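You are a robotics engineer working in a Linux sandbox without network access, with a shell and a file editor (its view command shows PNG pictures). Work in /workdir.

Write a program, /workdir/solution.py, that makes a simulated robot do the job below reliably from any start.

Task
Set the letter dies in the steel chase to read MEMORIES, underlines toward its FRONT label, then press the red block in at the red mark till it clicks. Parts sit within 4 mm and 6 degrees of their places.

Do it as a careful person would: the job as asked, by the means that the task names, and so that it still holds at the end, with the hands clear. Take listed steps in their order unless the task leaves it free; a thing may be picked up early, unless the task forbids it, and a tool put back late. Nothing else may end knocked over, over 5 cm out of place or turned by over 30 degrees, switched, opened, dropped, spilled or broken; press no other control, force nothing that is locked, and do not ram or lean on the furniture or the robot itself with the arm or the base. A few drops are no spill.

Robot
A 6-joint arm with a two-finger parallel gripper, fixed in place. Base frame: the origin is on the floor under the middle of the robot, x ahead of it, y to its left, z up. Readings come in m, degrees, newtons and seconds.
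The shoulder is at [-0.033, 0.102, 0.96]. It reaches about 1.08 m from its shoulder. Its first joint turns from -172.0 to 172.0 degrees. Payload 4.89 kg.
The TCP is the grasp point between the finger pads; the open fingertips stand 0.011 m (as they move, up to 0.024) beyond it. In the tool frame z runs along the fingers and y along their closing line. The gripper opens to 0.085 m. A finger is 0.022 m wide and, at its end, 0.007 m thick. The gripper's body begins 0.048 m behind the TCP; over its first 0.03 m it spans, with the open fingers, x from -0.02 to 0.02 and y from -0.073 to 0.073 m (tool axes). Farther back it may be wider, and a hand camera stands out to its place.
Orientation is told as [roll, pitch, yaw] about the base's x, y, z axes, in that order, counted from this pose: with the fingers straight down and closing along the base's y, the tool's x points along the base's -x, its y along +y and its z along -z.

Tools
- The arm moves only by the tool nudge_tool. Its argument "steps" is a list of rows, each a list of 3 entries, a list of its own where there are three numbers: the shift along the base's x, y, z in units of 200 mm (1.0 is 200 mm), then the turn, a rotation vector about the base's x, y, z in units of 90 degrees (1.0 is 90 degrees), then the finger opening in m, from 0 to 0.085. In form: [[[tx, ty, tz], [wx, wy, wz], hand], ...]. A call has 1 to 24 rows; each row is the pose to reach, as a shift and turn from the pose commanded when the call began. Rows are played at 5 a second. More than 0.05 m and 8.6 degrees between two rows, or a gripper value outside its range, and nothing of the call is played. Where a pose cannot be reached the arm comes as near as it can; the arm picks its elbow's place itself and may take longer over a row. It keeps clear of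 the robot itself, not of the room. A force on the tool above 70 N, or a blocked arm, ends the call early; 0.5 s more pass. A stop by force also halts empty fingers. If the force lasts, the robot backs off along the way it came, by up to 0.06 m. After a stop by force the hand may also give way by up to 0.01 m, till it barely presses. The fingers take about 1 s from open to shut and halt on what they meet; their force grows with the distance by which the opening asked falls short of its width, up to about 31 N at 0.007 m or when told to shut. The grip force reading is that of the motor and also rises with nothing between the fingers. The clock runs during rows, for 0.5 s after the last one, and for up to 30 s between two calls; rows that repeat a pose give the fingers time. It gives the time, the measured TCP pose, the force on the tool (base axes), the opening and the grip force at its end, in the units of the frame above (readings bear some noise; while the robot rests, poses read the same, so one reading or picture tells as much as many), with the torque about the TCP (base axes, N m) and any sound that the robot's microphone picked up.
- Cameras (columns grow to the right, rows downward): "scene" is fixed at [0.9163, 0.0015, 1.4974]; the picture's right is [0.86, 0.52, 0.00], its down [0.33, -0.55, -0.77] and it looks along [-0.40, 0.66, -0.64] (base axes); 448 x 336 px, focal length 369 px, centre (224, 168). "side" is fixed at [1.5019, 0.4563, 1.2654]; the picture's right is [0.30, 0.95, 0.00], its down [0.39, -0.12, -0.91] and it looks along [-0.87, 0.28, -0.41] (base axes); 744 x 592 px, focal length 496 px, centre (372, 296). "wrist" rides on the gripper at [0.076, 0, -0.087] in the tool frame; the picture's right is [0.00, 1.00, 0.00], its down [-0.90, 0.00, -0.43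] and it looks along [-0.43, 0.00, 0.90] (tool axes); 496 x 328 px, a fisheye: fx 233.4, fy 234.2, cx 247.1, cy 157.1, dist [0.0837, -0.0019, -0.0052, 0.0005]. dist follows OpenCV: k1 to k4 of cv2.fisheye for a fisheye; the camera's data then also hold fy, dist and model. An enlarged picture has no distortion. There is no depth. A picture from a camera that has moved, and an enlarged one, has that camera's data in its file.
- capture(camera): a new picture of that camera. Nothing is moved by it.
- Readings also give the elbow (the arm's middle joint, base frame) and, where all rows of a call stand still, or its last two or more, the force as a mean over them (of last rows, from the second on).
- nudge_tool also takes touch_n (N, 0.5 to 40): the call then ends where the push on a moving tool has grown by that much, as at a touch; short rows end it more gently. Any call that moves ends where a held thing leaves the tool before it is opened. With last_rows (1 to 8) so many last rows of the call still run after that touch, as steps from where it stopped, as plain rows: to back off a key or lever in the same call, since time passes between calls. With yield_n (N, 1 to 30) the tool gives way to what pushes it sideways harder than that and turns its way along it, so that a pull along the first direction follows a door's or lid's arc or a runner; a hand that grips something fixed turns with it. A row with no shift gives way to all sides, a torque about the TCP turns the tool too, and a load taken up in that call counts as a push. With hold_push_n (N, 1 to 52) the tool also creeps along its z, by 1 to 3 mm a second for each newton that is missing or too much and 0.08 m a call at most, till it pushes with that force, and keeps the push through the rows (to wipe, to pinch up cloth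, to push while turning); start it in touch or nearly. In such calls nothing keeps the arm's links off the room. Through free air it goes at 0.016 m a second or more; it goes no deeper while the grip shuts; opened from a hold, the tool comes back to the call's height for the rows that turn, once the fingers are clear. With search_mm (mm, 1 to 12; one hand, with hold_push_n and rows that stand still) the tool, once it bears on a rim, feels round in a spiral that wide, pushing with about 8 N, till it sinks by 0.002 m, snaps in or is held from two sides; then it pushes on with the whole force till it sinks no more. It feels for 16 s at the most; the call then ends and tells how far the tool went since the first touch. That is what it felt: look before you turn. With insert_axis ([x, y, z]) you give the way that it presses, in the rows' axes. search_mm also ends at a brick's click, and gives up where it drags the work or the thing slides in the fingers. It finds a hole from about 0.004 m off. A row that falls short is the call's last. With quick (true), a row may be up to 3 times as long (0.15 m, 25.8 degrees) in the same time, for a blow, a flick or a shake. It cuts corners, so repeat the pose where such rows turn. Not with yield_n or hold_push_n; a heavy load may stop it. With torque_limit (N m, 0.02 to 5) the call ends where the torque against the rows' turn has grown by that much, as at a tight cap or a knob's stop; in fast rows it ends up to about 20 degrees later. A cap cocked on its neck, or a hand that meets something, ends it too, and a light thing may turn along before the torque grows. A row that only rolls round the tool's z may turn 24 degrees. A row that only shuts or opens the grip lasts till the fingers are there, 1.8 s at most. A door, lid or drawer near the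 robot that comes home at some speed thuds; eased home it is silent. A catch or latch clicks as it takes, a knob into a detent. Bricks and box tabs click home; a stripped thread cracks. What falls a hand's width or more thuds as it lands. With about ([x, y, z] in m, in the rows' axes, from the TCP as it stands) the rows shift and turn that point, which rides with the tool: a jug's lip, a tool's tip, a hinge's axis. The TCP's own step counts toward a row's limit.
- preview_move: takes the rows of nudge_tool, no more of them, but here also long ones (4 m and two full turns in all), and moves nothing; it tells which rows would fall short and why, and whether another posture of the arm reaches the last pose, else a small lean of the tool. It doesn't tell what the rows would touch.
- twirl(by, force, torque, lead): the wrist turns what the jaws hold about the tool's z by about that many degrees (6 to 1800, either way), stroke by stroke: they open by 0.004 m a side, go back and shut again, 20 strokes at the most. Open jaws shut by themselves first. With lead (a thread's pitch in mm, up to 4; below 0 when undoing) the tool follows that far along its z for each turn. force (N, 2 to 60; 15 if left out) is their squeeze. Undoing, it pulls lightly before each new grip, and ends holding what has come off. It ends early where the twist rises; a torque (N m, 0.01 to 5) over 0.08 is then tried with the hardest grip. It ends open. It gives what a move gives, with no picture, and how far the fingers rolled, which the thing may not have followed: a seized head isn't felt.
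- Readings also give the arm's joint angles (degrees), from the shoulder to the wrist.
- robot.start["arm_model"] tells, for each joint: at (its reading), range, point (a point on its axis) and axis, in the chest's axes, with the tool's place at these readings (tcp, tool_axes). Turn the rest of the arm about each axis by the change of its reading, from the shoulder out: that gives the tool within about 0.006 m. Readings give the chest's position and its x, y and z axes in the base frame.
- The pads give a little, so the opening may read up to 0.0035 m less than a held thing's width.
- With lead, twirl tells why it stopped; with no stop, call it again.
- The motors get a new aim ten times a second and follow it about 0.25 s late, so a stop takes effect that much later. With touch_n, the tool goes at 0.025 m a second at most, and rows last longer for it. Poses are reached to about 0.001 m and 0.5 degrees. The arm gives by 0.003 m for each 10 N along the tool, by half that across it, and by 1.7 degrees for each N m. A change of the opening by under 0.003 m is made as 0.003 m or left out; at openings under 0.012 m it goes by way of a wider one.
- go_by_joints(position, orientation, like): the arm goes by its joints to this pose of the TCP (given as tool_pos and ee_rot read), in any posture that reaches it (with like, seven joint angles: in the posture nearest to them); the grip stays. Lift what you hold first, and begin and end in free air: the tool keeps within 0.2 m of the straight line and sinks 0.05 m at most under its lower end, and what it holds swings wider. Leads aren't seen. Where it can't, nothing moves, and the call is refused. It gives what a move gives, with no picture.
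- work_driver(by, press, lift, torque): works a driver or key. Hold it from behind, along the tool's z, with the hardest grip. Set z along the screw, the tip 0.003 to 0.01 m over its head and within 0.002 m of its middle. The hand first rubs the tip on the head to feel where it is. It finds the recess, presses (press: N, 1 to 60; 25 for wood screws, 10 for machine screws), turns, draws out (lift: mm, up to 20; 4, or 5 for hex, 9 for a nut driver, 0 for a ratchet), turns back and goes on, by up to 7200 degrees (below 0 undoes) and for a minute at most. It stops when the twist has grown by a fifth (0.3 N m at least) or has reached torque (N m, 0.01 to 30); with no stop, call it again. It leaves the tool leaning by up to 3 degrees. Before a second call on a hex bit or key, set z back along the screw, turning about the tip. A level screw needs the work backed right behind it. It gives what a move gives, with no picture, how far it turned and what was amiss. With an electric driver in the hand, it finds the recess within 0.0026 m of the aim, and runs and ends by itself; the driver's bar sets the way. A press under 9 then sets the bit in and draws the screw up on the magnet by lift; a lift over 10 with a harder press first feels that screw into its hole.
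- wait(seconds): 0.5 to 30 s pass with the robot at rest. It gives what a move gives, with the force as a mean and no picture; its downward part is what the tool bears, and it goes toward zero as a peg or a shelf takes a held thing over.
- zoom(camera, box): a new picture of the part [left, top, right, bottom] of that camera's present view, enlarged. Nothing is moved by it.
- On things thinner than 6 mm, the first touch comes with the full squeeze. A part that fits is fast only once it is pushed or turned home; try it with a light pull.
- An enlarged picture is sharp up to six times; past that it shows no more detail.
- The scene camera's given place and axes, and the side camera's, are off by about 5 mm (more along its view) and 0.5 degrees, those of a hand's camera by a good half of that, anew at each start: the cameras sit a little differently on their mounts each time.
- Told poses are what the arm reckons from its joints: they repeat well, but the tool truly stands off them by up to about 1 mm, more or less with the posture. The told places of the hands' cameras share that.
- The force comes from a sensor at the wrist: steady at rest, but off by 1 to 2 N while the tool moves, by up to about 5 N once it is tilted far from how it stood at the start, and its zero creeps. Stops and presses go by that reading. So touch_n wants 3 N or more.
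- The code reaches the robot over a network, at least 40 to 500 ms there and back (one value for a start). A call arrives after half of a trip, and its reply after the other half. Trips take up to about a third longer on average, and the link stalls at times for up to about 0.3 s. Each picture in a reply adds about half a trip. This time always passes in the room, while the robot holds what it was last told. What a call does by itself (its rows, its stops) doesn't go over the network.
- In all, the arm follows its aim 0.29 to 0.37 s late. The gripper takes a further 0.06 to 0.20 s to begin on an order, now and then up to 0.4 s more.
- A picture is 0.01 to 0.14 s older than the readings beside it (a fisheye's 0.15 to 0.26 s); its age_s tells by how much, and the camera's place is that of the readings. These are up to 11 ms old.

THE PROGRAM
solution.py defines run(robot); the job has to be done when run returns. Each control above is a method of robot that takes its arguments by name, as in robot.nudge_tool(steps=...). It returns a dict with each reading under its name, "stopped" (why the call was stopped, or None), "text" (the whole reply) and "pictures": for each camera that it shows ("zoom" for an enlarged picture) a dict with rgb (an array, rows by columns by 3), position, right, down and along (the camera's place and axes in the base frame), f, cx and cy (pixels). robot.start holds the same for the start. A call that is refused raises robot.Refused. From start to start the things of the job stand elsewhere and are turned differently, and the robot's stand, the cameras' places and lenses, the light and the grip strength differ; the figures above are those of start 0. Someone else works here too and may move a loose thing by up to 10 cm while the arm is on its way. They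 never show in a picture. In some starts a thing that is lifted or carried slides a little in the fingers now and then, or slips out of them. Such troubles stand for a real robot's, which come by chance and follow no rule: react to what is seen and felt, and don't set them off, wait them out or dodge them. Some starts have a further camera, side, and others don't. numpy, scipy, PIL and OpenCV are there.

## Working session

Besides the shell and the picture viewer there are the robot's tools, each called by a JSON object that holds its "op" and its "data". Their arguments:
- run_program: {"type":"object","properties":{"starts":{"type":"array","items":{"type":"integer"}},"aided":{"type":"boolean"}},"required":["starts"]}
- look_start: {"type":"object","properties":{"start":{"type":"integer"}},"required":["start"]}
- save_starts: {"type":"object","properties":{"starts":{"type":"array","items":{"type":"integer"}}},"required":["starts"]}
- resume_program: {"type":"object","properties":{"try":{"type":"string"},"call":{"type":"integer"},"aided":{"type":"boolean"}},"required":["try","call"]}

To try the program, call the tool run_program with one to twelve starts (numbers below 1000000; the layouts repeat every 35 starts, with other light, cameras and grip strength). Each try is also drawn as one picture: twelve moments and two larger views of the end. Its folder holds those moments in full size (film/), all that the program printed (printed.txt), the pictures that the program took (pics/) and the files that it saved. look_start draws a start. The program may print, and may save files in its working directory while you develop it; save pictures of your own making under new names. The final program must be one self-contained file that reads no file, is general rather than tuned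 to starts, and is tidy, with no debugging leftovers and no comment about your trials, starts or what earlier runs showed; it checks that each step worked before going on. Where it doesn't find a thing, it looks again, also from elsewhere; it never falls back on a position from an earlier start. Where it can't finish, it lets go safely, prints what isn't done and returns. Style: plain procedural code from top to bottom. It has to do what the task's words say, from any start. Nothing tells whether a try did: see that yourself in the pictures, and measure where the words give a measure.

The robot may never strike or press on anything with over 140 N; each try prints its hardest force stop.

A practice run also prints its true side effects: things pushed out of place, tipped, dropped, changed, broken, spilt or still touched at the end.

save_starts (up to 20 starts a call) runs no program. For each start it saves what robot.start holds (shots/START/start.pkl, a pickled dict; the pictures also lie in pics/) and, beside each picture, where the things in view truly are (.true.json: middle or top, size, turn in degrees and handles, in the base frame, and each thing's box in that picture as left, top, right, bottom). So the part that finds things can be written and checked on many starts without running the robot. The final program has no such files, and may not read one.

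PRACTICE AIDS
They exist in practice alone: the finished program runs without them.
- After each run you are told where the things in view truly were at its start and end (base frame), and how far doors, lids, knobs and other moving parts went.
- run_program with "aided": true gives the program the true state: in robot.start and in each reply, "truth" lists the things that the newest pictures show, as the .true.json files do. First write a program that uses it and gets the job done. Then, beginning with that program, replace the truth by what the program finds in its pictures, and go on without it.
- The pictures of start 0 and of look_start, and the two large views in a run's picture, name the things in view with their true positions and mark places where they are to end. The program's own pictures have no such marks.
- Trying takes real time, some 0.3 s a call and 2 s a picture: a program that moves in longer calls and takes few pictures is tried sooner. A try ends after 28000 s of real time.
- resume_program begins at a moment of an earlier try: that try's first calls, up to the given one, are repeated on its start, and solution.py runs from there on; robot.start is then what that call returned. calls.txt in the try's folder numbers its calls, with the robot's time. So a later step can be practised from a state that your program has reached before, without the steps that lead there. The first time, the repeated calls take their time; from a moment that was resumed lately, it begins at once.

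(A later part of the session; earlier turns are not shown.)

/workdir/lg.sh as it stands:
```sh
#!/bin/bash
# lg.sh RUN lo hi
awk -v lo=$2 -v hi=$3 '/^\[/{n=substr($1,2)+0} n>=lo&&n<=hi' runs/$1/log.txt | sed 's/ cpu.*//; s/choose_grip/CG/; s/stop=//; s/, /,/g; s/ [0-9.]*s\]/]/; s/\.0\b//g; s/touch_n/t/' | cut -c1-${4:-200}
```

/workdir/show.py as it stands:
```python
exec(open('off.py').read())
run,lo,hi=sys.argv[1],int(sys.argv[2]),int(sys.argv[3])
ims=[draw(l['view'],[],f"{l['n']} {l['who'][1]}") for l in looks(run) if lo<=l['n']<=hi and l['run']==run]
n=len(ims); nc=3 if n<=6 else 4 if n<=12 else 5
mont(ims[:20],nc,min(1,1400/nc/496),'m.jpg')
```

{"op": "run_program", "data": {"starts": [46,49,81,84,54,56]}}

```text
start 46: the program ran to its end; ended at 575 s after 275 calls; force stops 0; side effects: none; picture: runs/014_start46/film.png
truly, at the start (base frame, m): steel chase middle [0.795, 0.627, 0.769], turned -64.0 degrees; letter die middle [0.721, 0.481, 0.773], turned -7.0 degrees; letter die middle [0.717, 0.564, 0.773], turned -97.0 degrees; letter die middle [0.569, 0.647, 0.773], turned -114.0 degrees; letter die middle [0.681, 0.595, 0.773], turned 48.0 degrees; letter die middle [0.661, 0.552, 0.773], turned -76.0 degrees; letter die middle [0.799, 0.408, 0.773], turned -112.0 degrees; letter die middle [0.775, 0.495, 0.773], turned 143.0 degrees; letter die middle [0.633, 0.651, 0.773], turned -21.0 degrees; locking block middle [0.838, 0.439, 0.768], turned -132.0 degrees
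truly, at the end (base frame, m): steel chase middle [0.795, 0.627, 0.769], turned -64.0 degrees; letter die middle [0.767, 0.686, 0.781], turned -64.0 degrees; letter die middle [0.774, 0.671, 0.781], turned -64.0 degrees; letter die middle [0.781, 0.657, 0.781], turned -64.0 degrees; letter die middle [0.788, 0.642, 0.781], turned -64.0 degrees; letter die middle [0.795, 0.628, 0.781], turned -64.0 degrees; letter die middle [0.802, 0.614, 0.781], turned -64.0 degrees; letter die middle [0.809, 0.599, 0.781], turned -64.0 degrees; letter die middle [0.816, 0.585, 0.781], turned -64.0 degrees; locking block middle [0.824, 0.569, 0.781], turned 115.0 degrees; card tag middle [1.03, 0.814, 0.761], turned -48.0 degrees; card tag middle [0.981, 0.872, 0.761], turned -42.0 degrees; card tag middle [1.085, 0.763, 0.761], turned -43.0 degrees; window frame middle [0.623, 0.942, 0.761], turned -49.0 degrees; tulle piece middle [0.907, 0.962, 0.763], its own corners [[0.836, 0.969, 0.76], [0.917, 0.897, 0.76], [0.976, 0.954, 0.76], [0.895, 1.025, 0.76]], 100% lying open; window backing middle [0.701, 1.017, 0.761], turned -44.0 degrees
truly, parts that move: album cover turns from 0 (shut) to 255 (open) degrees: 24.8 at the start, 24.8 to 24.8 on the way, 24.8 at the end; striped album page turns from 0 (shut) to 255 (open) degrees: 9.3 at the start, 9.3 to 9.3 on the way, 9.3 at the end; flowered album page turns from 0 (shut) to 255 (open) degrees: 9.6 at the start, 9.6 to 9.6 on the way, 9.6 at the end; dotted album page turns from 0 (shut) to 255 (open) degrees: 2.8 at the start, 2.8 to 2.8 on the way, 2.8 at the end
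268    TEXT 268 heard: snap
275 Done: the chase reads MEMORIES and the red block has clicked in.

start 49: the program ran to its end; ended at 1679 s after 693 calls; force stops 0; side effects: none; picture: runs/014_start49/film.png
truly, at the start (base frame, m): steel chase middle [0.786, 0.649, 0.769], turned -48.0 degrees; letter die middle [0.771, 0.44, 0.773], turned -47.0 degrees; letter die middle [0.743, 0.584, 0.773], turned -103.0 degrees; letter die middle [0.658, 0.606, 0.773], turned -46.0 degrees; letter die middle [0.692, 0.652, 0.773], turned 79.0 degrees; letter die middle [0.561, 0.612, 0.773], turned 115.0 degrees; letter die middle [0.651, 0.48, 0.773], turned -135.0 degrees; letter die middle [0.628, 0.541, 0.773], turned 56.0 degrees; letter die middle [0.579, 0.663, 0.773], turned 4.0 degrees; locking block middle [0.726, 0.487, 0.768], turned 71.0 degrees
truly, at the end (base frame, m): steel chase middle [0.786, 0.649, 0.769], turned -48.0 degrees; letter die middle [0.764, 0.673, 0.781], turned -48.0 degrees; letter die middle [0.753, 0.685, 0.781], turned -48.0 degrees; letter die middle [0.743, 0.697, 0.781], turned -48.0 degrees; letter die middle [0.774, 0.661, 0.781], turned -48.0 degrees; letter die middle [0.785, 0.649, 0.781], turned -48.0 degrees; letter die middle [0.801, 0.632, 0.782], turned -48.0 degrees; letter die middle [0.628, 0.541, 0.773], turned 56.0 degrees; letter die middle [0.579, 0.663, 0.773], turned 4.0 degrees; locking block middle [0.726, 0.487, 0.768], turned 71.0 degrees; card tag middle [1.016, 0.808, 0.761], turned -52.0 degrees; card tag middle [0.971, 0.87, 0.761], turned -46.0 degrees; card tag middle [1.067, 0.753, 0.761], turned -47.0 degrees; tulle piece middle [0.904, 0.965, 0.763], its own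 corners [[0.834, 0.977, 0.76], [0.909, 0.9, 0.76], [0.972, 0.952, 0.76], [0.898, 1.03, 0.76]], 100% lying open; window frame middle [0.62, 0.967, 0.761], turned -53.0 degrees; large tulle bow middle [1.155, 0.462, 0.956], its own corners [[1.185, 0.413, 0.947], [1.146, 0.471, 0.978], [1.134, 0.482, 0.924], [1.126, 0.507, 0.932]], 33% lying open
truly, parts that move: album cover turns from 0 (shut) to 255 (open) degrees: 24.8 at the start, 24.8 to 24.8 on the way, 24.8 at the end; large tulle bow knot turns from 0 (shut) to 188 (open) degrees: 0 at the start, 0 to 0 on the way, 0 at the end; striped album page turns from 0 (shut) to 255 (open) degrees: 9.3 at the start, 9.3 to 9.3 on the way, 9.3 at the end; flowered album page turns from 0 (shut) to 255 (open) degrees: 9.6 at the start, 9.6 to 9.6 on the way, 9.6 at the end
232 Looking again, as there is no way to grip the fallen die.
252 Looking again, as there is no way to grip the fallen die.
272 Looking again, as there is no way to grip the fallen die.
292 Looking again, as there is no way to grip the fallen die.
312 Looking again, as there is no way to grip the fallen die.
332 Looking again, as there is no way to grip the fallen die.
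352 Looking again, as there is no way to grip the fallen die.
372 Looking again, as there is no way to grip the fallen die.
392 Looking again, as there is no way to grip the fallen die.
412 Looking again, as there is no way to grip the fallen die.
432 Looking again, as there is no way to grip the fallen die.
452 Looking again, as there is no way to grip the fallen die.
472 Looking again, as there is no way to grip the fallen die.
492 Looking again, as there is no way to grip the fallen die.
512 Looking again, as there is no way to grip the fallen die.
532 Looking again, as there is no way to grip the fallen die.
552 Looking again, as there is no way to grip the fallen die.
572 Looking again, as there is no way to grip the fallen die.
592 Looking again, as there is no way to grip the fallen die.
612 Looking again, as there is no way to grip the fallen die.
632 Looking again, as there is no way to grip the fallen die.
652 Looking again, as there is no way to grip the fallen die.
672 Looking again, as there is no way to grip the fallen die.
692 Looking again, as there is no way to grip the fallen die.
693 Not done: 5 of 8 dies are set, and they aren't locked.

start 81: the program ran to its end; ended at 1803 s after 635 calls; force stops 0; side effects: none; picture: runs/014_start81/film.png
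truly, at the start (base frame, m): steel chase middle [0.795, 0.627, 0.769], turned -64.0 degrees; letter die middle [0.721, 0.481, 0.773], turned -7.0 degrees; letter die middle [0.717, 0.564, 0.773], turned -97.0 degrees; letter die middle [0.569, 0.647, 0.773], turned -114.0 degrees; letter die middle [0.681, 0.595, 0.773], turned 48.0 degrees; letter die middle [0.661, 0.552, 0.773], turned -76.0 degrees; letter die middle [0.799, 0.408, 0.773], turned -112.0 degrees; letter die middle [0.775, 0.495, 0.773], turned 143.0 degrees; letter die middle [0.633, 0.651, 0.773], turned -21.0 degrees; locking block middle [0.838, 0.439, 0.768], turned -132.0 degrees
truly, at the end (base frame, m): steel chase middle [0.795, 0.627, 0.769], turned -64.0 degrees; letter die middle [0.767, 0.686, 0.781], turned -64.0 degrees; letter die middle [0.774, 0.671, 0.781], turned -64.0 degrees; letter die middle [0.781, 0.657, 0.781], turned -64.0 degrees; letter die middle [0.788, 0.642, 0.782], turned -64.0 degrees; letter die middle [0.798, 0.621, 0.782], turned -64.0 degrees; letter die middle [0.799, 0.408, 0.773], turned -112.0 degrees; letter die middle [0.775, 0.495, 0.773], turned 143.0 degrees; letter die middle [0.633, 0.651, 0.773], turned -21.0 degrees; locking block middle [0.838, 0.439, 0.768], turned -132.0 degrees; card tag middle [1.03, 0.814, 0.761], turned -48.0 degrees; card tag middle [0.981, 0.872, 0.761], turned -42.0 degrees; card tag middle [1.085, 0.763, 0.761], turned -43.0 degrees; window frame middle [0.623, 0.942, 0.761], turned -49.0 degrees; tulle piece middle [0.907, 0.962, 0.763], its own corners [[0.836, 0.969, 0.76], [0.917, 0.897, 0.76], [0.976, 0.954, 0.76], [0.895, 1.025, 0.76]], 100% lying open; window backing middle [0.701, 1.017, 0.761], turned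 -44.0 degrees
151 Looking again, as there is no way to grip the fallen die.
172 Looking again, as there is no way to grip the fallen die.
193 Looking again, as there is no way to grip the fallen die.
214 Looking again, as there is no way to grip the fallen die.
235 Looking again, as there is no way to grip the fallen die.
256 Looking again, as there is no way to grip the fallen die.
277 Looking again, as there is no way to grip the fallen die.
298 Looking again, as there is no way to grip the fallen die.
319 Looking again, as there is no way to grip the fallen die.
340 Looking again, as there is no way to grip the fallen die.
361 Looking again, as there is no way to grip the fallen die.
382 Looking again, as there is no way to grip the fallen die.
403 Looking again, as there is no way to grip the fallen die.
424 Looking again, as there is no way to grip the fallen die.
445 Looking again, as there is no way to grip the fallen die.
466 Looking again, as there is no way to grip the fallen die.
487 Looking again, as there is no way to grip the fallen die.
508 Looking again, as there is no way to grip the fallen die.
529 Looking again, as there is no way to grip the fallen die.
550 Looking again, as there is no way to grip the fallen die.
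571 Looking again, as there is no way to grip the fallen die.
592 Looking again, as there is no way to grip the fallen die.
613 Looking again, as there is no way to grip the fallen die.
634 Looking again, as there is no way to grip the fallen die.
635 Not done: 4 of 8 dies are set, and they aren't locked.

start 84: the program ran to its end; ended at 944 s after 419 calls; force stops 0; side effects: none; picture: runs/014_start84/film.png
truly, at the start (base frame, m): steel chase middle [0.786, 0.649, 0.769], turned -48.0 degrees; letter die middle [0.771, 0.44, 0.773], turned -47.0 degrees; letter die middle [0.743, 0.584, 0.773], turned -103.0 degrees; letter die middle [0.658, 0.606, 0.773], turned -46.0 degrees; letter die middle [0.692, 0.652, 0.773], turned 79.0 degrees; letter die middle [0.561, 0.612, 0.773], turned 115.0 degrees; letter die middle [0.651, 0.48, 0.773], turned -135.0 degrees; letter die middle [0.628, 0.541, 0.773], turned 56.0 degrees; letter die middle [0.579, 0.663, 0.773], turned 4.0 degrees; locking block middle [0.726, 0.487, 0.768], turned 71.0 degrees
truly, at the end (base frame, m): steel chase middle [0.786, 0.649, 0.769], turned -48.0 degrees; letter die middle [0.743, 0.697, 0.781], turned -48.0 degrees; letter die middle [0.753, 0.685, 0.781], turned -48.0 degrees; letter die middle [0.764, 0.673, 0.781], turned -48.0 degrees; letter die middle [0.774, 0.661, 0.781], turned -48.0 degrees; letter die middle [0.785, 0.649, 0.781], turned -48.0 degrees; letter die middle [0.796, 0.638, 0.781], turned -48.0 degrees; letter die middle [0.806, 0.626, 0.781], turned -48.0 degrees; letter die middle [0.817, 0.614, 0.781], turned -49.0 degrees; locking block middle [0.829, 0.6, 0.781], turned 133.0 degrees; card tag middle [1.016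, 0.808, 0.761], turned -52.0 degrees; card tag middle [0.971, 0.87, 0.761], turned -46.0 degrees; card tag middle [1.067, 0.753, 0.761], turned -47.0 degrees; window frame middle [0.62, 0.967, 0.761], turned -53.0 degrees; tulle piece middle [0.904, 0.965, 0.763], its own corners [[0.834, 0.977, 0.76], [0.909, 0.9, 0.76], [0.972, 0.952, 0.76], [0.898, 1.03, 0.76]], 100% lying open; window backing middle [0.703, 1.036, 0.761], turned -48.0 degrees
truly, parts that move: album cover turns from 0 (shut) to 255 (open) degrees: 24.8 at the start, 24.8 to 24.8 on the way, 24.8 at the end; striped album page turns from 0 (shut) to 255 (open) degrees: 9.3 at the start, 9.3 to 9.3 on the way, 9.3 at the end; flowered album page turns from 0 (shut) to 255 (open) degrees: 9.6 at the start, 9.6 to 9.6 on the way, 9.6 at the end
46    TEXT 46 stopped in row 5: the held thing left the tool; the commanded pose is now the measured one
46 Looking again, as a part has slipped out of the fingers.
167 Looking again, as the O is no longer where it was.
318    TEXT 318 stopped in row 7: the held thing left the tool; the commanded pose is now the measured one
318 Looking again, as a part has slipped out of the fingers.
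412    TEXT 412 heard: snap
419 Done: the chase reads MEMORIES and the red block has clicked in.

start 54: the program ran to its end; ended at 599 s after 295 calls; force stops 0; side effects: none; picture: runs/014_start54/film.png
truly, at the start (base frame, m): steel chase middle [0.803, 0.524, 0.769], turned -43.0 degrees; letter die middle [0.679, 0.378, 0.773], turned -71.0 degrees; letter die middle [0.767, 0.456, 0.773], turned -41.0 degrees; letter die middle [0.611, 0.617, 0.773], turned 36.0 degrees; letter die middle [0.641, 0.485, 0.773], turned 10.0 degrees; letter die middle [0.631, 0.54, 0.773], turned -96.0 degrees; letter die middle [0.713, 0.423, 0.773], turned -148.0 degrees; letter die middle [0.691, 0.517, 0.773], turned 135.0 degrees; letter die middle [0.661, 0.586, 0.773], turned -52.0 degrees; locking block middle [0.886, 0.345, 0.768], turned 18.0 degrees
truly, at the end (base frame, m): steel chase middle [0.803, 0.524, 0.769], turned -43.0 degrees; letter die middle [0.779, 0.546, 0.781], turned -43.0 degrees; letter die middle [0.767, 0.557, 0.781], turned -43.0 degrees; letter die middle [0.756, 0.568, 0.781], turned -43.0 degrees; letter die middle [0.791, 0.535, 0.781], turned -43.0 degrees; letter die middle [0.802, 0.524, 0.781], turned -43.0 degrees; letter die middle [0.814, 0.514, 0.781], turned -43.0 degrees; letter die middle [0.826, 0.503, 0.781], turned -43.0 degrees; letter die middle [0.838, 0.492, 0.781], turned -43.0 degrees; locking block middle [0.851, 0.48, 0.781], turned 137.0 degrees; card tag middle [1.025, 0.703, 0.761], turned -52.0 degrees; card tag middle [0.98, 0.764, 0.761], turned -46.0 degrees; card tag middle [1.076, 0.648, 0.761], turned -47.0 degrees; tulle piece middle [0.913, 0.86, 0.763], its own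 corners [[0.842, 0.871, 0.76], [0.918, 0.794, 0.76], [0.981, 0.847, 0.76], [0.906, 0.924, 0.76]], 100% lying open; window frame middle [0.628, 0.86, 0.761], turned -53.0 degrees; large tulle bow middle [1.165, 0.358, 0.956], its own corners [[1.195, 0.308, 0.947], [1.156, 0.366, 0.978], [1.144, 0.377, 0.924], [1.136, 0.402, 0.932]], 33% lying open
truly, parts that move: album cover turns from 0 (shut) to 255 (open) degrees: 24.8 at the start, 24.8 to 24.8 on the way, 24.8 at the end; striped album page turns from 0 (shut) to 255 (open) degrees: 9.3 at the start, 9.3 to 9.3 on the way, 9.3 at the end; flowered album page turns from 0 (shut) to 255 (open) degrees: 9.6 at the start, 9.6 to 9.6 on the way, 9.6 at the end; dotted album page turns from 0 (shut) to 255 (open) degrees: 2.8 at the start, 2.8 to 2.8 on the way, 2.8 at the end
30    TEXT 30 stopped in row 8: the held thing left the tool; the commanded pose is now the measured one
30 Looking again, as a part has slipped out of the fingers.
129    TEXT 129 stopped in row 20: the held thing left the tool; the commanded pose is now the measured one
129 Looking again, as a part has slipped out of the fingers.
288    TEXT 288 heard: snap
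295 Done: the chase reads MEMORIES and the red block has clicked in.

start 56: the program ran to its end; ended at 369 s after 183 calls; force stops 0; side effects: none; picture: runs/014_start56/film.png
truly, at the start (base frame, m): steel chase middle [0.757, 0.557, 0.769], turned -84.0 degrees; letter die middle [0.674, 0.416, 0.773], turned -158.0 degrees; letter die middle [0.614, 0.531, 0.773], turned -63.0 degrees; letter die middle [0.528, 0.573, 0.773], turned 26.0 degrees; letter die middle [0.696, 0.456, 0.773], turned -87.0 degrees; letter die middle [0.581, 0.507, 0.773], turned -59.0 degrees; letter die middle [0.789, 0.318, 0.773], turned 20.0 degrees; letter die middle [0.717, 0.376, 0.773], turned 115.0 degrees; letter die middle [0.634, 0.63, 0.773], turned 8.0 degrees; locking block middle [0.831, 0.394, 0.773], turned -39.0 degrees
truly, at the end (base frame, m): steel chase middle [0.757, 0.557, 0.769], turned -84.0 degrees; letter die middle [0.751, 0.622, 0.781], turned -84.0 degrees; letter die middle [0.752, 0.606, 0.781], turned -84.0 degrees; letter die middle [0.753, 0.59, 0.781], turned -84.0 degrees; letter die middle [0.755, 0.574, 0.781], turned -84.0 degrees; letter die middle [0.757, 0.558, 0.781], turned -84.0 degrees; letter die middle [0.758, 0.542, 0.781], turned -84.0 degrees; letter die middle [0.76, 0.526, 0.781], turned -84.0 degrees; letter die middle [0.761, 0.51, 0.781], turned -84.0 degrees; locking block middle [0.763, 0.492, 0.781], turned 95.0 degrees; card tag middle [0.986, 0.717, 0.761], turned -53.0 degrees; card tag middle [0.942, 0.779, 0.761], turned -47.0 degrees; card tag middle [1.036, 0.661, 0.761], turned -48.0 degrees; tulle piece middle [0.876, 0.876, 0.763], its own corners [[0.806, 0.889, 0.76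], [0.88, 0.811, 0.76], [0.944, 0.862, 0.76], [0.871, 0.94, 0.76]], 100% lying open; window frame middle [0.592, 0.881, 0.761], turned -54.0 degrees; window backing middle [0.676, 0.949, 0.761], turned -49.0 degrees
truly, parts that move: album cover turns from 0 (shut) to 255 (open) degrees: 24.8 at the start, 24.8 to 24.8 on the way, 24.8 at the end; striped album page turns from 0 (shut) to 255 (open) degrees: 9.3 at the start, 9.3 to 9.3 on the way, 9.3 at the end; flowered album page turns from 0 (shut) to 255 (open) degrees: 9.6 at the start, 9.6 to 9.6 on the way, 9.6 at the end; dotted album page turns from 0 (shut) to 255 (open) degrees: 2.8 at the start, 2.8 to 2.8 on the way, 2.8 at the end
176    TEXT 176 heard: snap
183 Done: the chase reads MEMORIES and the red block has clicked in.
```

```bash
cd /workdir; for r in 014_start46 014_start49 014_start81 014_start84 014_start54; do echo $r; ./lg.sh $r 0 420 150 | grep -B1 -A1 "'t': 8" | grep -v '^--' | sed "s/check_row \[('.','[^)]*),/cr /; s/play {'t': //" | head -36; done
```

```text
014_start46
[37] 5} False tool [-41.2,-5.8,41.6] [17.2,-0.1,0.1] F [0.6,0.6,0.4]
[38] 8} False tool [-46.8,-6.3,41.9] [17.8,-0.3,-0.5] F [7.5,1.1,0.4]
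[41] check_row [('M','[-63.8,-0.3,21] [0,0,-0.3]')] row 1
[57] 5} False tool [-9.9,-4.2,41.5] [15.1,-0.1,0.1] F [1,-0,0.7]
[58] 8} False tool [-30.6,-5.7,41.7] [17,-0,-0.1] F [5.9,-0.7,0]
[61] cr ('E','[-49,0.1,21] [0,0,0.1]')] row 2
[77] 5} False tool [5.3,-4.1,42] [13.9,-0,-0.2] F [-0,0.4,0.6]
[78] 8} True tool [-14.7,-5.2,41] [15,-0.4,-0.1] F [2.1,0.5,-0.2]
[81] cr ('M','[-33,0.2,21] [0,0,0.2]')] row 3
[97] 5} False tool [21.4,-4.4,41.2] [13.1,-0.1,-0.3] F [0.2,0.1,0.5]
[98] 8} False tool [1.3,-4,41.6] [13.6,-0.3,0.1] F [7.2,-1.8,0.6]
[103] cr ('O','[-11.4,-0.4,21] [0,0,0.2]')] row 4
[106] 5} False tool [10.6,-4.9,41.5] [14.2,0.1,0] F [0.1,-0,0.5]
[107] 8} False tool [1.1,-3.8,41.4] [13.7,-0.2,-0.1] F [5.4,-1.4,1]
[110] cr ('O','[-17.1,-0.5,21] [0,0,-0.1]')] row 4
[126] 5} False tool [36,-3.5,41.6] [11.7,-0,0] F [0.1,0,0.1]
[127] 8} False tool [17.1,-4.1,41.6] [13.2,0.1,-0.1] F [5.2,-0.2,0]
[130] cr ('R','[-1.1,0,21] [0,0,-0.2]')] row 5
[146] 5} False tool [52.7,-2.5,41.1] [11.3,0.3,0] F [0.2,0.2,0.3]
[147] 8} False tool [32.9,-3.6,41.2] [11.9,-0.3,-0.1] F [4.6,0,0]
[150] cr ('I','[15,-0.1,21] [0,0,-0]')] row 6
[178] 5} False tool [69,-2.8,43.4] [11.2,0.2,0.1] F [1,-0.6,0.2]
[179] 8} False tool [49.2,-3.6,44] [11.7,-0.5,0] F [7,-1.1,0.3]
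[182] cr ('E','[38.8,0.2,21] [0,0,0.2]')] row 7
[184] 5} False tool [61,-2.5,43.6] [11.1,-0.1,0.1] F [0.2,0.2,0.3]
[185] 8} False tool [49.4,-3.6,44.6] [12,-0.2,-0.1] F [6.9,0.1,-0.3]
[188] cr ('E','[39.5,-0.4,21] [0,0,-0.5]')] row 7
[190] 5} False tool [61.1,-3.4,43.3] [11.2,0.1,0.2] F [0.2,0.4,1]
[191] 8} False tool [48.9,-3.2,44.4] [11.8,-0.5,-0.3] F [4.9,0.7,0.1]
[194] cr ('E','[30.9,-0.4,21] [0,0,-0.2]')] row 7
[210] 5} False tool [85.2,-3.1,43.4] [9.9,-0.2,0] F [0.1,0.4,-0.2]
[211] 8} False tool [65.3,-2.9,44.2] [10.9,-0.3,-0.1] F [5.6,-0.4,-0.4]
[214] cr ('S','[46.9,0.3,21] [0,0,-0.1]')] row 8
014_start49
[52] 5} False tool [-39.9,-5.2,41.2] [16,0.1,0.1] F [0.5,0.1,0.3]
[53] 8} False tool [-46.3,-4.8,42.2] [15.9,-0.8,-0.1] F [7.5,1.9,0.4]
[56] check_row [('M','[-62.6,-0.4,21] [0,0,-0.3]')] row 1
[58] 5} False tool [-40.1,-5.7,41.9] [15.9,0.2,-0.2] F [0.8,-0,0.2]
[59] 8} False tool [-46.4,-4.6,41.3] [15.7,-0.6,0.1] F [6.8,-1.6,1.2]
[62] check_row [('M','[-63,-0.4,21] [0,0,-0.4]')] row 1
[64] 5} False tool [-40.5,-5.7,41.7] [16,-0.4,0.4] F [0.5,-0,0.6]
[65] 8} False tool [-45.9,-5.2,42] [15.8,-0.1,-0.3] F [7,-1.3,0.2]
[68] check_row [('M','[-62.3,-0.1,21] [0,0,-0.4]')] row 1
[70] 5} False tool [-39.9,-4.7,41.8] [15.6,0.1,-0.3] F [0.5,-0,0]
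[71] 8} False tool [-46.2,-5.5,41.8] [16,-0.4,0] F [7.6,-1,1.4]
[74] check_row [('M','[-64.4,-0.2,21] [0,0,-0.4]')] row 1
[90] 5} False tool [-10.9,-4.8,41.6] [16.2,-0,-0.3] F [0.5,0.4,-0.2]
[91] 8} False tool [-30,-5.9,41.9] [15.7,-0.1,0] F [6.9,-1.3,1.6]
[94] cr ('E','[-48.3,-0.3,21] [0,0,0.1]')] row 2
[110] 5} False tool [5.6,-5.3,41.1] [16.1,0.1,-0] F [0.4,0.2,-0.1]
[111] 8} False tool [-14.5,-5.8,41.9] [15.8,-0.6,-0.2] F [7.4,-1,-0.1]
[114] cr ('M','[-32.7,-0.2,21] [0,0,-0.1]')] row 3
[141] 5} False tool [21.4,-5.6,41.8] [16,0,0.2] F [0.9,0.1,0.3]
[142] 8} False tool [1.7,-5.2,41.5] [16,-0.3,-0.5] F [7.2,-0.3,-0.1]
[145] cr ('O','[-10.7,-0.2,21] [0,0,-0.2]')] row 4
[147] 5} False tool [11.3,-5.6,41.5] [15.7,0,0] F [0.7,0,0.1]
[148] 8} False tool [1.5,-4.8,41.4] [15.7,-0.2,-0.2] F [5.2,1.1,-0.1]
[151] cr ('O','[-13.1,-0.4,21] [0,0,0.5]')] row 4
[153] 5} False tool [9.1,-4.7,42.1] [16.2,-0,0.1] F [0.6,0.1,-0.2]
[154] 8} False tool [2,-5.8,41.6] [15.8,-0.1,-0.1] F [7.3,1.3,1.1]
[157] cr ('O','[-13.3,-0.5,21] [0,0,0.2]')] row 4
[159] 5} False tool [8.5,-4.7,41.8] [15.7,0.2,-0.1] F [0.6,0.4,0]
[160] 8} True tool [2.2,-5.4,41.8] [16.2,-0.3,0] F [2.1,0.4,-0.6]
[163] cr ('O','[-17.1,-0.4,21] [0,0,0.2]')] row 4
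[181] 5} False tool [37.1,-6,41.4] [16.2,-0.1,0.3] F [0.4,0.8,0]
[182] 8} True tool [17.7,-5.1,41.5] [16.2,-0.4,-0.4] F [2.9,0.4,0]
[185] cr ('R','[-1.1,0.3,21] [0,0,0.1]')] row 5
[201] 5} False tool [52.2,-5.5,40.9] [16,0.3,-0.3] F [0.5,0.4,-0.7]
[202] 8} False tool [33.7,-5.2,41.6] [15.8,-0.4,0.1] F [7.4,-0.1,-0.2]
[205] cr ('I','[18.1,0.1,21] [0,0,-0.1]')] row 6
014_start81
[40] 5} False tool [-41.1,-5.3,41.2] [17.1,-0,-0.4] F [-0.6,0.8,0.5]
[41] 8} False tool [-46.6,-6.8,42.2] [18,-0.3,-0.1] F [6.1,1,-0.6]
[44] check_row [('M','[-63,0.1,21] [0,0,-0.6]')] row 1
[46] 5} False tool [-41.3,-5.7,41.6] [17.1,-0.1,0] F [-0.3,1.4,0.9]
[47] 8} False tool [-46.4,-5.8,41.4] [18.1,-0.2,-0.2] F [6.6,1.5,0]
[50] check_row [('M','[-64.2,-0,21] [0,0,-0.6]')] row 1
[66] 5} False tool [-11.2,-4.5,41.5] [15.2,-0,0.2] F [-0.6,1.5,0.1]
[67] 8} False tool [-30.4,-5.2,41.6] [16.7,-0,-0.5] F [5.7,0.7,0.5]
[70] cr ('E','[-48.9,-0.5,21] [0,0,-0]')] row 2
[86] 5} False tool [3.8,-4.1,41.3] [14.2,0.1,-0.1] F [-0.8,0.9,0.6]
[87] 8} False tool [-14.4,-4.8,41.4] [14.7,-0.1,-0.3] F [5.9,1.1,0.7]
[90] cr ('M','[-32.7,-0.3,21] [0,0,0.1]')] row 3
[106] 5} False tool [20.7,-3.9,41.2] [13.4,0.1,-0] F [-1.7,0.7,0]
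[107] 8} False tool [1.8,-4.6,41.9] [13.9,-0,-0.1] F [4.9,0.7,0.7]
[110] cr ('O','[-17.2,-0.3,21] [0,0,-2.9]')] row 4
[126] 5} False tool [36.8,-3.7,41.4] [12,-0.2,0.1] F [-0.9,0.5,-0.2]
[127] 8} False tool [17.7,-4,41.2] [13,-0.3,-0.1] F [5.8,0.8,1.4]
[130] cr ('R','[5,0.1,21] [0,0,0.2]')] row 5
[132] 5} False tool [27.3,-4.4,41.5] [12.9,0.3,0.1] F [-0.3,0.6,0.4]
[133] 8} False tool [17.4,-4.1,41.6] [13,-0.5,-0.1] F [6.5,-1,1.1]
[140] search_solid red block n=3 0 [-52,1.4,15] [-163.1,23.6,149.5]
014_start84
[96] 5} False tool [-40.6,-5.3,41.3] [15.8,0.1,-0.1] F [-0.6,-0,0.3]
[97] 8} False tool [-46,-5,41.8] [16.3,-0.5,-0.3] F [5.8,0.1,-0.1]
[100] check_row [('M','[-64.1,-0.1,21] [0,0,-0.2]')] row 1
[116] 5} False tool [-10.5,-4.5,41.1] [15.4,-0.1,0.2] F [-0.6,-0.4,0.1]
[117] 8} False tool [-30.3,-5.2,42] [15.5,-0.4,-0.5] F [5.7,0.3,-0.1]
[120] cr ('E','[-48.6,-0.4,21] [0,0,-0.2]')] row 2
[155] 5} False tool [5.5,-4.7,40.8] [15.3,-0,-0.1] F [-0.6,0.1,-0.7]
[156] 8} True tool [-14.1,-4.4,41.7] [14.6,-0.5,-0.2] F [0.8,-0,-1.1]
[159] cr ('M','[-33.1,-0.2,21] [0,0,-0.3]')] row 3
[204] 5} False tool [21,-5.1,41.8] [15.4,0.1,-0.2] F [-0.3,-0.4,0.5]
[205] 8} False tool [1.9,-4.7,41.8] [14.9,-0.3,-0.4] F [6.4,-1,1.4]
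[208] cr ('O','[-16.2,-0.3,21] [0,0,0.3]')] row 4
[226] 5} False tool [38.2,-4.9,41.2] [15.8,-0.1,-0.2] F [-0.7,-0.8,-0.6]
[227] 8} False tool [17.9,-5.1,41.7] [15.1,-0.5,0.1] F [4.7,0.4,-0.2]
[230] cr ('R','[7.5,0.2,21] [0,0,0.3]')] row 5
[232] 5} False tool [29.8,-4.6,41.7] [15.9,-0,-0] F [-0.5,-0.1,-0.8]
[233] 8} True tool [17.6,-5.1,41.5] [15,-0.4,0.1] F [1.3,0.2,-0.2]
[236] cr ('R','[-1.1,-0.2,21] [0,0,-0.2]')] row 5
[252] 5} False tool [53.7,-5.7,41.9] [15.9,0,-0.2] F [-1,-0.6,-0.8]
[253] 8} False tool [33.5,-4.9,41.8] [15.2,-0.3,-0.4] F [5.8,-0.2,-0.3]
[256] cr ('I','[30.4,0.1,21] [0,0,0.2]')] row 6
[258] 5} False tool [52.8,-5.2,41.5] [15.9,-0,-0.1] F [-1,-0.6,0.2]
[259] 8} False tool [33.5,-5.3,41.2] [14.8,-0.1,-0.3] F [6.5,-0.2,-0.6]
[262] cr ('I','[29.8,-0,21] [0,0,1.3]')] row 6
[264] 5} False tool [51.8,-5.6,41.1] [15.8,-0.4,0.1] F [-1.1,0.1,-0.8]
[265] 8} True tool [33.9,-4.6,40.9] [14.9,-0.1,-0.1] F [1.2,-0.8,0]
[268] cr ('I','[15,0.1,21] [0,0,-0.1]')] row 6
[284] 5} False tool [68.4,-5.1,43.7] [16,-0.1,-0.2] F [-1.3,-0.2,-0.5]
[285] 8} False tool [49.6,-5.5,44.3] [16.1,-0.4,-0.3] F [5.2,0.3,0]
[288] cr ('E','[45.5,-0.2,21] [0,0,0.2]')] row 7
[290] 5} False tool [67.7,-5.3,44.1] [15.8,0.3,-0.2] F [-1.4,0.4,-0.6]
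[291] 8} False tool [49.5,-5.4,44] [15.9,-0.6,0.1] F [5.1,0.7,-0.4]
[294] cr ('E','[40.9,-0.2,21] [0,0,1.4]')] row 7
[296] 5} False tool [62.5,-5.4,44.2] [15.6,-0,0.3] F [-0.9,0,0.4]
[297] 8} False tool [50.1,-5,44.1] [15.6,-0.2,-0.3] F [4.5,-0.9,0]
[300] cr ('E','[45.6,-0.2,21] [0,0,0.4]')] row 7
014_start54
[57] 5} False tool [-41.9,1.3,40.6] [-0.1,0.1,-0.3] F [-0.1,0.4,0.5]
[58] 8} False tool [-45.9,1.5,39.9] [-0.1,-0.8,0.2] F [5.6,-1.4,0.6]
[61] check_row [('M','[-62.5,0.4,21] [0,0,-0.1]')] row 1
[63] 5} False tool [-40.6,1.2,40.3] [0.2,-0,-0.1] F [-0.2,0.1,0.4]
[64] 8} False tool [-46.1,1.6,40.5] [0.2,-0.3,-0.2] F [5.8,0.7,0]
[67] check_row [('M','[-63,0.4,21] [0,0,-0.1]')] row 1
[69] 5} False tool [-40.5,1.8,40.1] [0.3,-0.1,0] F [-0.3,-0.1,0.7]
[70] 8} False tool [-46,1.5,40.3] [-0.2,0,-0.1] F [6.4,1.5,0.2]
[73] check_row [('M','[-61.3,0.3,21] [0,0,-0.2]')] row 1
[75] 5} False tool [-38.9,1.2,40.2] [-0,0.1,-0.1] F [-0.3,0,0.5]
[76] 8} False tool [-46,2,40.9] [0.1,-0.3,-0.2] F [5.8,0.6,0]
[79] check_row [('M','[-61.7,0.3,21] [0,0,-0.2]')] row 1
[81] 5} False tool [-39.8,1.5,39.8] [0.1,-0,-0.2] F [-0.3,0,0.4]
[82] 8} False tool [-46,1.4,41.4] [-0.1,-0.4,0.1] F [6.1,1,-0.1]
[85] check_row [('M','[-63.8,0.2,21] [0,0,-0]')] row 1
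```

```bash
cd /workdir && ./lg.sh 014_start49 205 232 170 | grep -v "search_solid red"; ./lg.sh 014_start81 133 151 170 | grep -v "search_solid red"; ./lg.sh 014_start54 42 56 190;  ./lg.sh 014_start46 214 275 190 | grep -v "search_solid"; ./lg.sh 014_start84 395 420 190 | grep -v "search_solid"; python3 show.py 014_start49 224 232
```

```text
[205] check_row [('R','[-0.9,-0.4,21] [0,0,0.2]'),('I','[18.1,0.1,21] [0,0,-0.1]')] row 6
[207] play {'t': 5} False tool [40.1,-5.2,41.7] [16,0.1,0] F [1,0.5,0.1]
[208] play {'t': 8} False tool [33.6,-5,41.7] [16,-0.3,-0.2] F [7.7,-0.3,0.6]
[211] check_row [('R','[-1,-0.5,21] [0,0,-0.1]'),('I','[30.9,-0,21] [0,0,0.5]')] row 6
[213] play {'t': 5} False tool [52.4,-5.1,41.1] [16,-0,-0.1] F [0.8,0.8,-0.6]
[214] play {'t': 8} False tool [33.5,-5.7,42.2] [16.1,-0.2,-0.2] F [5.4,1,-0.5]
[221] search_solid fallen die n=3 71 [25,1.5,19.1] [-70.6,3.7,90.9]
[221] search_solid fallen die n=3 345 [21.7,-0.1,20.4] [-0.2,53.7,175.2]
[221] check_row [('R','[-1.2,-0.5,21] [0,0,-0]'),('fallen die','[21.7,-0.1,20.4] [-0.2,53.7,175.2]')] row 5
[232] search_solid fallen die n=5 359 [22.2,0.5,20.3] [0.7,52.7,179.5]
[232] inspect_solid fallen die [22.2,-0.4,21.6] [0.3,51.6,179.6]
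[232] CG fallen die [800.6,632.2,782] [0.3,51.6,131.2] -> None
[232] CG R [785,649.6,781.4] [0,0,-48.4] -> None
[232] CG O [774.2,661.6,781.4] [0,0,-48.1] -> None
Looking again,as there is no way to grip the fallen die.
[133] play {'t': 8} False tool [17.4,-4.1,41.6] [13,-0.5,-0.1] F [6.5,-1,1.1]
[140] search_solid fallen die n=3 79 [6.9,0.9,15.8] [158.6,62.9,159.5]
[140] search_solid fallen die n=3 381 [6,2.2,19.1] [13,-48.7,-18.8]
[140] check_row [('O','[-17,0.1,21] [0,0,0.5]'),('fallen die','[6,2.2,19.1] [13,-48.7,-18.8]')] row 4
[151] search_solid fallen die n=5 382 [6.8,0.9,19.9] [-0.7,50.2,175.5]
[151] inspect_solid fallen die [6.4,0.2,21.6] [1,49.4,179.6]
[151] CG fallen die [798.5,621.2,781.8] [1,49.4,115.6] -> None
[151] CG O [788.2,642.2,781.3] [0,0,-63.5] -> None
[151] CG M [780.8,656.7,781.3] [0,0,-63.7] -> None
Looking again,as there is no way to grip the fallen die.
[43] CG M [610.2,617.8,774.1] [0,0,36] -> grip [0,-0,24.2] [0,-0,90] w16 o28 goal [-63.1,0,21] [0,0,0]
[45] play {'t': 5} False tool [-205.5,-61,36.9] [0.1,0.3,168.6] F [0.6,0.1,0.9]
[46] set_fingers 16
[48] measure_held [0.5,-0.3,-23.9] [0,0,-90]
[49] play {'t': 5} False tool [-63.2,-0.2,57.7] [0.2,-0.2,89.8] F [-0.1,0.4,-0.4] part [-63,0.4,33.8] [0.2,0.2,-0.2]
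[50] play {'t': 9} True tool [-63.2,-0.1,44.9] [0.2,-0.2,89.8] F [0.1,0.4,0.6] part [-63,0.5,21] [0.2,0.2,-0.2]
[55] check_row [('M','[-63.1,0.2,21] [0,0,-0.4]')] row 1
[214] check_row [('E','[30.9,-0.3,21] [0,0,-0.2]'),('S','[46.9,0.3,21] [0,0,-0.1]')] row 8
[220] inspect_solid red block [188,-43.7,8] [-112.1,90,0]
[220] CG red block [837.6,439,772.4] [-48,90,0] -> grip [-24.2,0,0] [-180,90,0] w22 o34 goal [-0,-140,8] [85.9,90,0]
[222] play {'t': 5} False tool [187.9,-43.6,31.9] [-0.4,0.3,-67.6] F [-0.5,-0.1,0.4]
[223] set_fingers 22.1
[226] measure_held [0.2,0.2,-25.1] [180,90,0]
[227] play {'t': 5} True tool [-0.3,-140.6,31.6] [0,-0,93.9] F [0.1,0.2,1.5] part [-0.5,-140.4,6.4] [86.1,90,0]
[236] inspect_solid red block [0.4,-141.2,8] [94.5,-90,0]
[236] CG red block [668,565.3,772.4] [30.3,-90,0] -> grip [21,0,12.1] [0,60,0] w22 o34 goal [-0,-140,13] [0,0,-25.9]
[238] play {'t': 5} False tool [0.9,-153.7,28.7] [-0.1,-29.8,94.5] F [1.5,0.1,0.6]
[239] set_fingers 22.1
[242] measure_held [-0.3,-0.1,-25.5] [0,-60,-0]
[243] play {'t': 5} True tool [19.8,-150.2,24] [0.3,60,-25.9] F [2.2,1.8,2.9] part [-0.2,-140.5,11.5] [0.1,0,-26.1]
[253] inspect_solid red block [-0.5,-139.5,13] [0,0,-26.2]
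[253] CG red block [669.1,566.9,777.4] [0,0,-90.4] -> grip [-9,0,25] [0,10,180] w22 o34 goal [64.1,-0.9,23.9] [-9,0,180]
[255] play {'t': 5} False tool [-9.5,-136,37.4] [-0.2,10,153.7] F [0,-0.2,0.2]
[256] set_fingers 22.1
[259] measure_held [-4.7,-0,-25.7] [0,10,180]
[260] play {'t': 5} False tool [72.8,-6.7,61.4] [9.1,9.7,1.7] F [0.5,0.4,0.8] part [63.8,-3,37.1] [-9,0.2,-179.9]
[261] play {'t': 9} True tool [73.6,-5.2,48.6] [9,9.8,1.5] F [0.5,1.7,0.8] part [64.5,-1.4,24.3] [-8.9,0.1,180]
[263] play {'t': 6} False tool [75,-2.1,55] [9,9.8,1.5] F [-0.4,0.5,0.1]
[267] play {'t': 6} True tool [70.2,-0.2,57.8] [12,-0,0.2] F [0.5,0.8,1.1]
   TEXT 268 heard: snap
[268] play {'hold_push_n': 15,'insert_axis': [0,0,-1]} False tool [70.1,-0.4,56.5] [12.4,-0,0.2] F [2.1,-2.1,14.4]
[275] check_row [('S','[47.5,0.2,21] [0,0,-0.2]'),('red block','[63,1.3,23.5] [56.3,80.4,-123.9]')] row 8
Done: the chase reads MEMORIES and the red block has clicked in.
[397] inspect_solid red block [0.5,-160.6,13] [-0,-0,-161.3]
[397] CG red block [665.2,542.4,773.9] [-0,-0,150] -> grip [-5.9,0,24.8] [0,-5,180] w22 o34 goal [64.5,-2,25.7] [-15,0,180]
[399] play {'t': 5} False tool [5.4,-158.7,37.1] [0,-5.3,18.6] F [-0.6,-0,-0.3]
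[400] set_fingers 22.1
[402] measure_held [-6.7,0,-23.8] [0,-5,180]
[403] play {'t': 5} False tool [69.8,-11.5,62.3] [15.2,-5,-1.2] F [-0,-0.9,-0.2] part [65.3,-5.2,38.9] [-15.1,0.2,-179.9]
[404] play {'t': 9} True tool [68.3,-8.3,49.8] [15.2,-5,-1.2] F [-0.7,-0.5,1.2] part [63.7,-2,26.4] [-15.1,0.2,-179.9]
[406] play {'t': 6} False tool [68.3,-4.8,55.7] [14.8,-4.7,-1.2] F [-0.8,-0.4,-0.6]
[410] play {'t': 6} True tool [69.5,-2.6,58.7] [17,-0.2,-0.1] F [-1.2,-0.7,0.6]
[411] play {'hold_push_n': 15,'insert_axis': [0,0,-1]} False tool [69.8,-2.1,58.4] [17.4,-0.2,-0.2] F [-1.5,-3.4,15.1]
   TEXT 412 heard: snap
[412] play {'hold_push_n': 28,'insert_axis': [0,0,-1]} False tool [69.9,-2.4,57.2] [17.8,-0.1,-0.1] F [-2,-9.3,29]
[419] check_row [('S','[47.3,-0.1,21] [0,0,0.1]'),('red block','[65.7,-0.9,21.7] [-170.2,-7.8,176.1]')] row 8
Done: the chase reads MEMORIES and the red block has clicked in.
```

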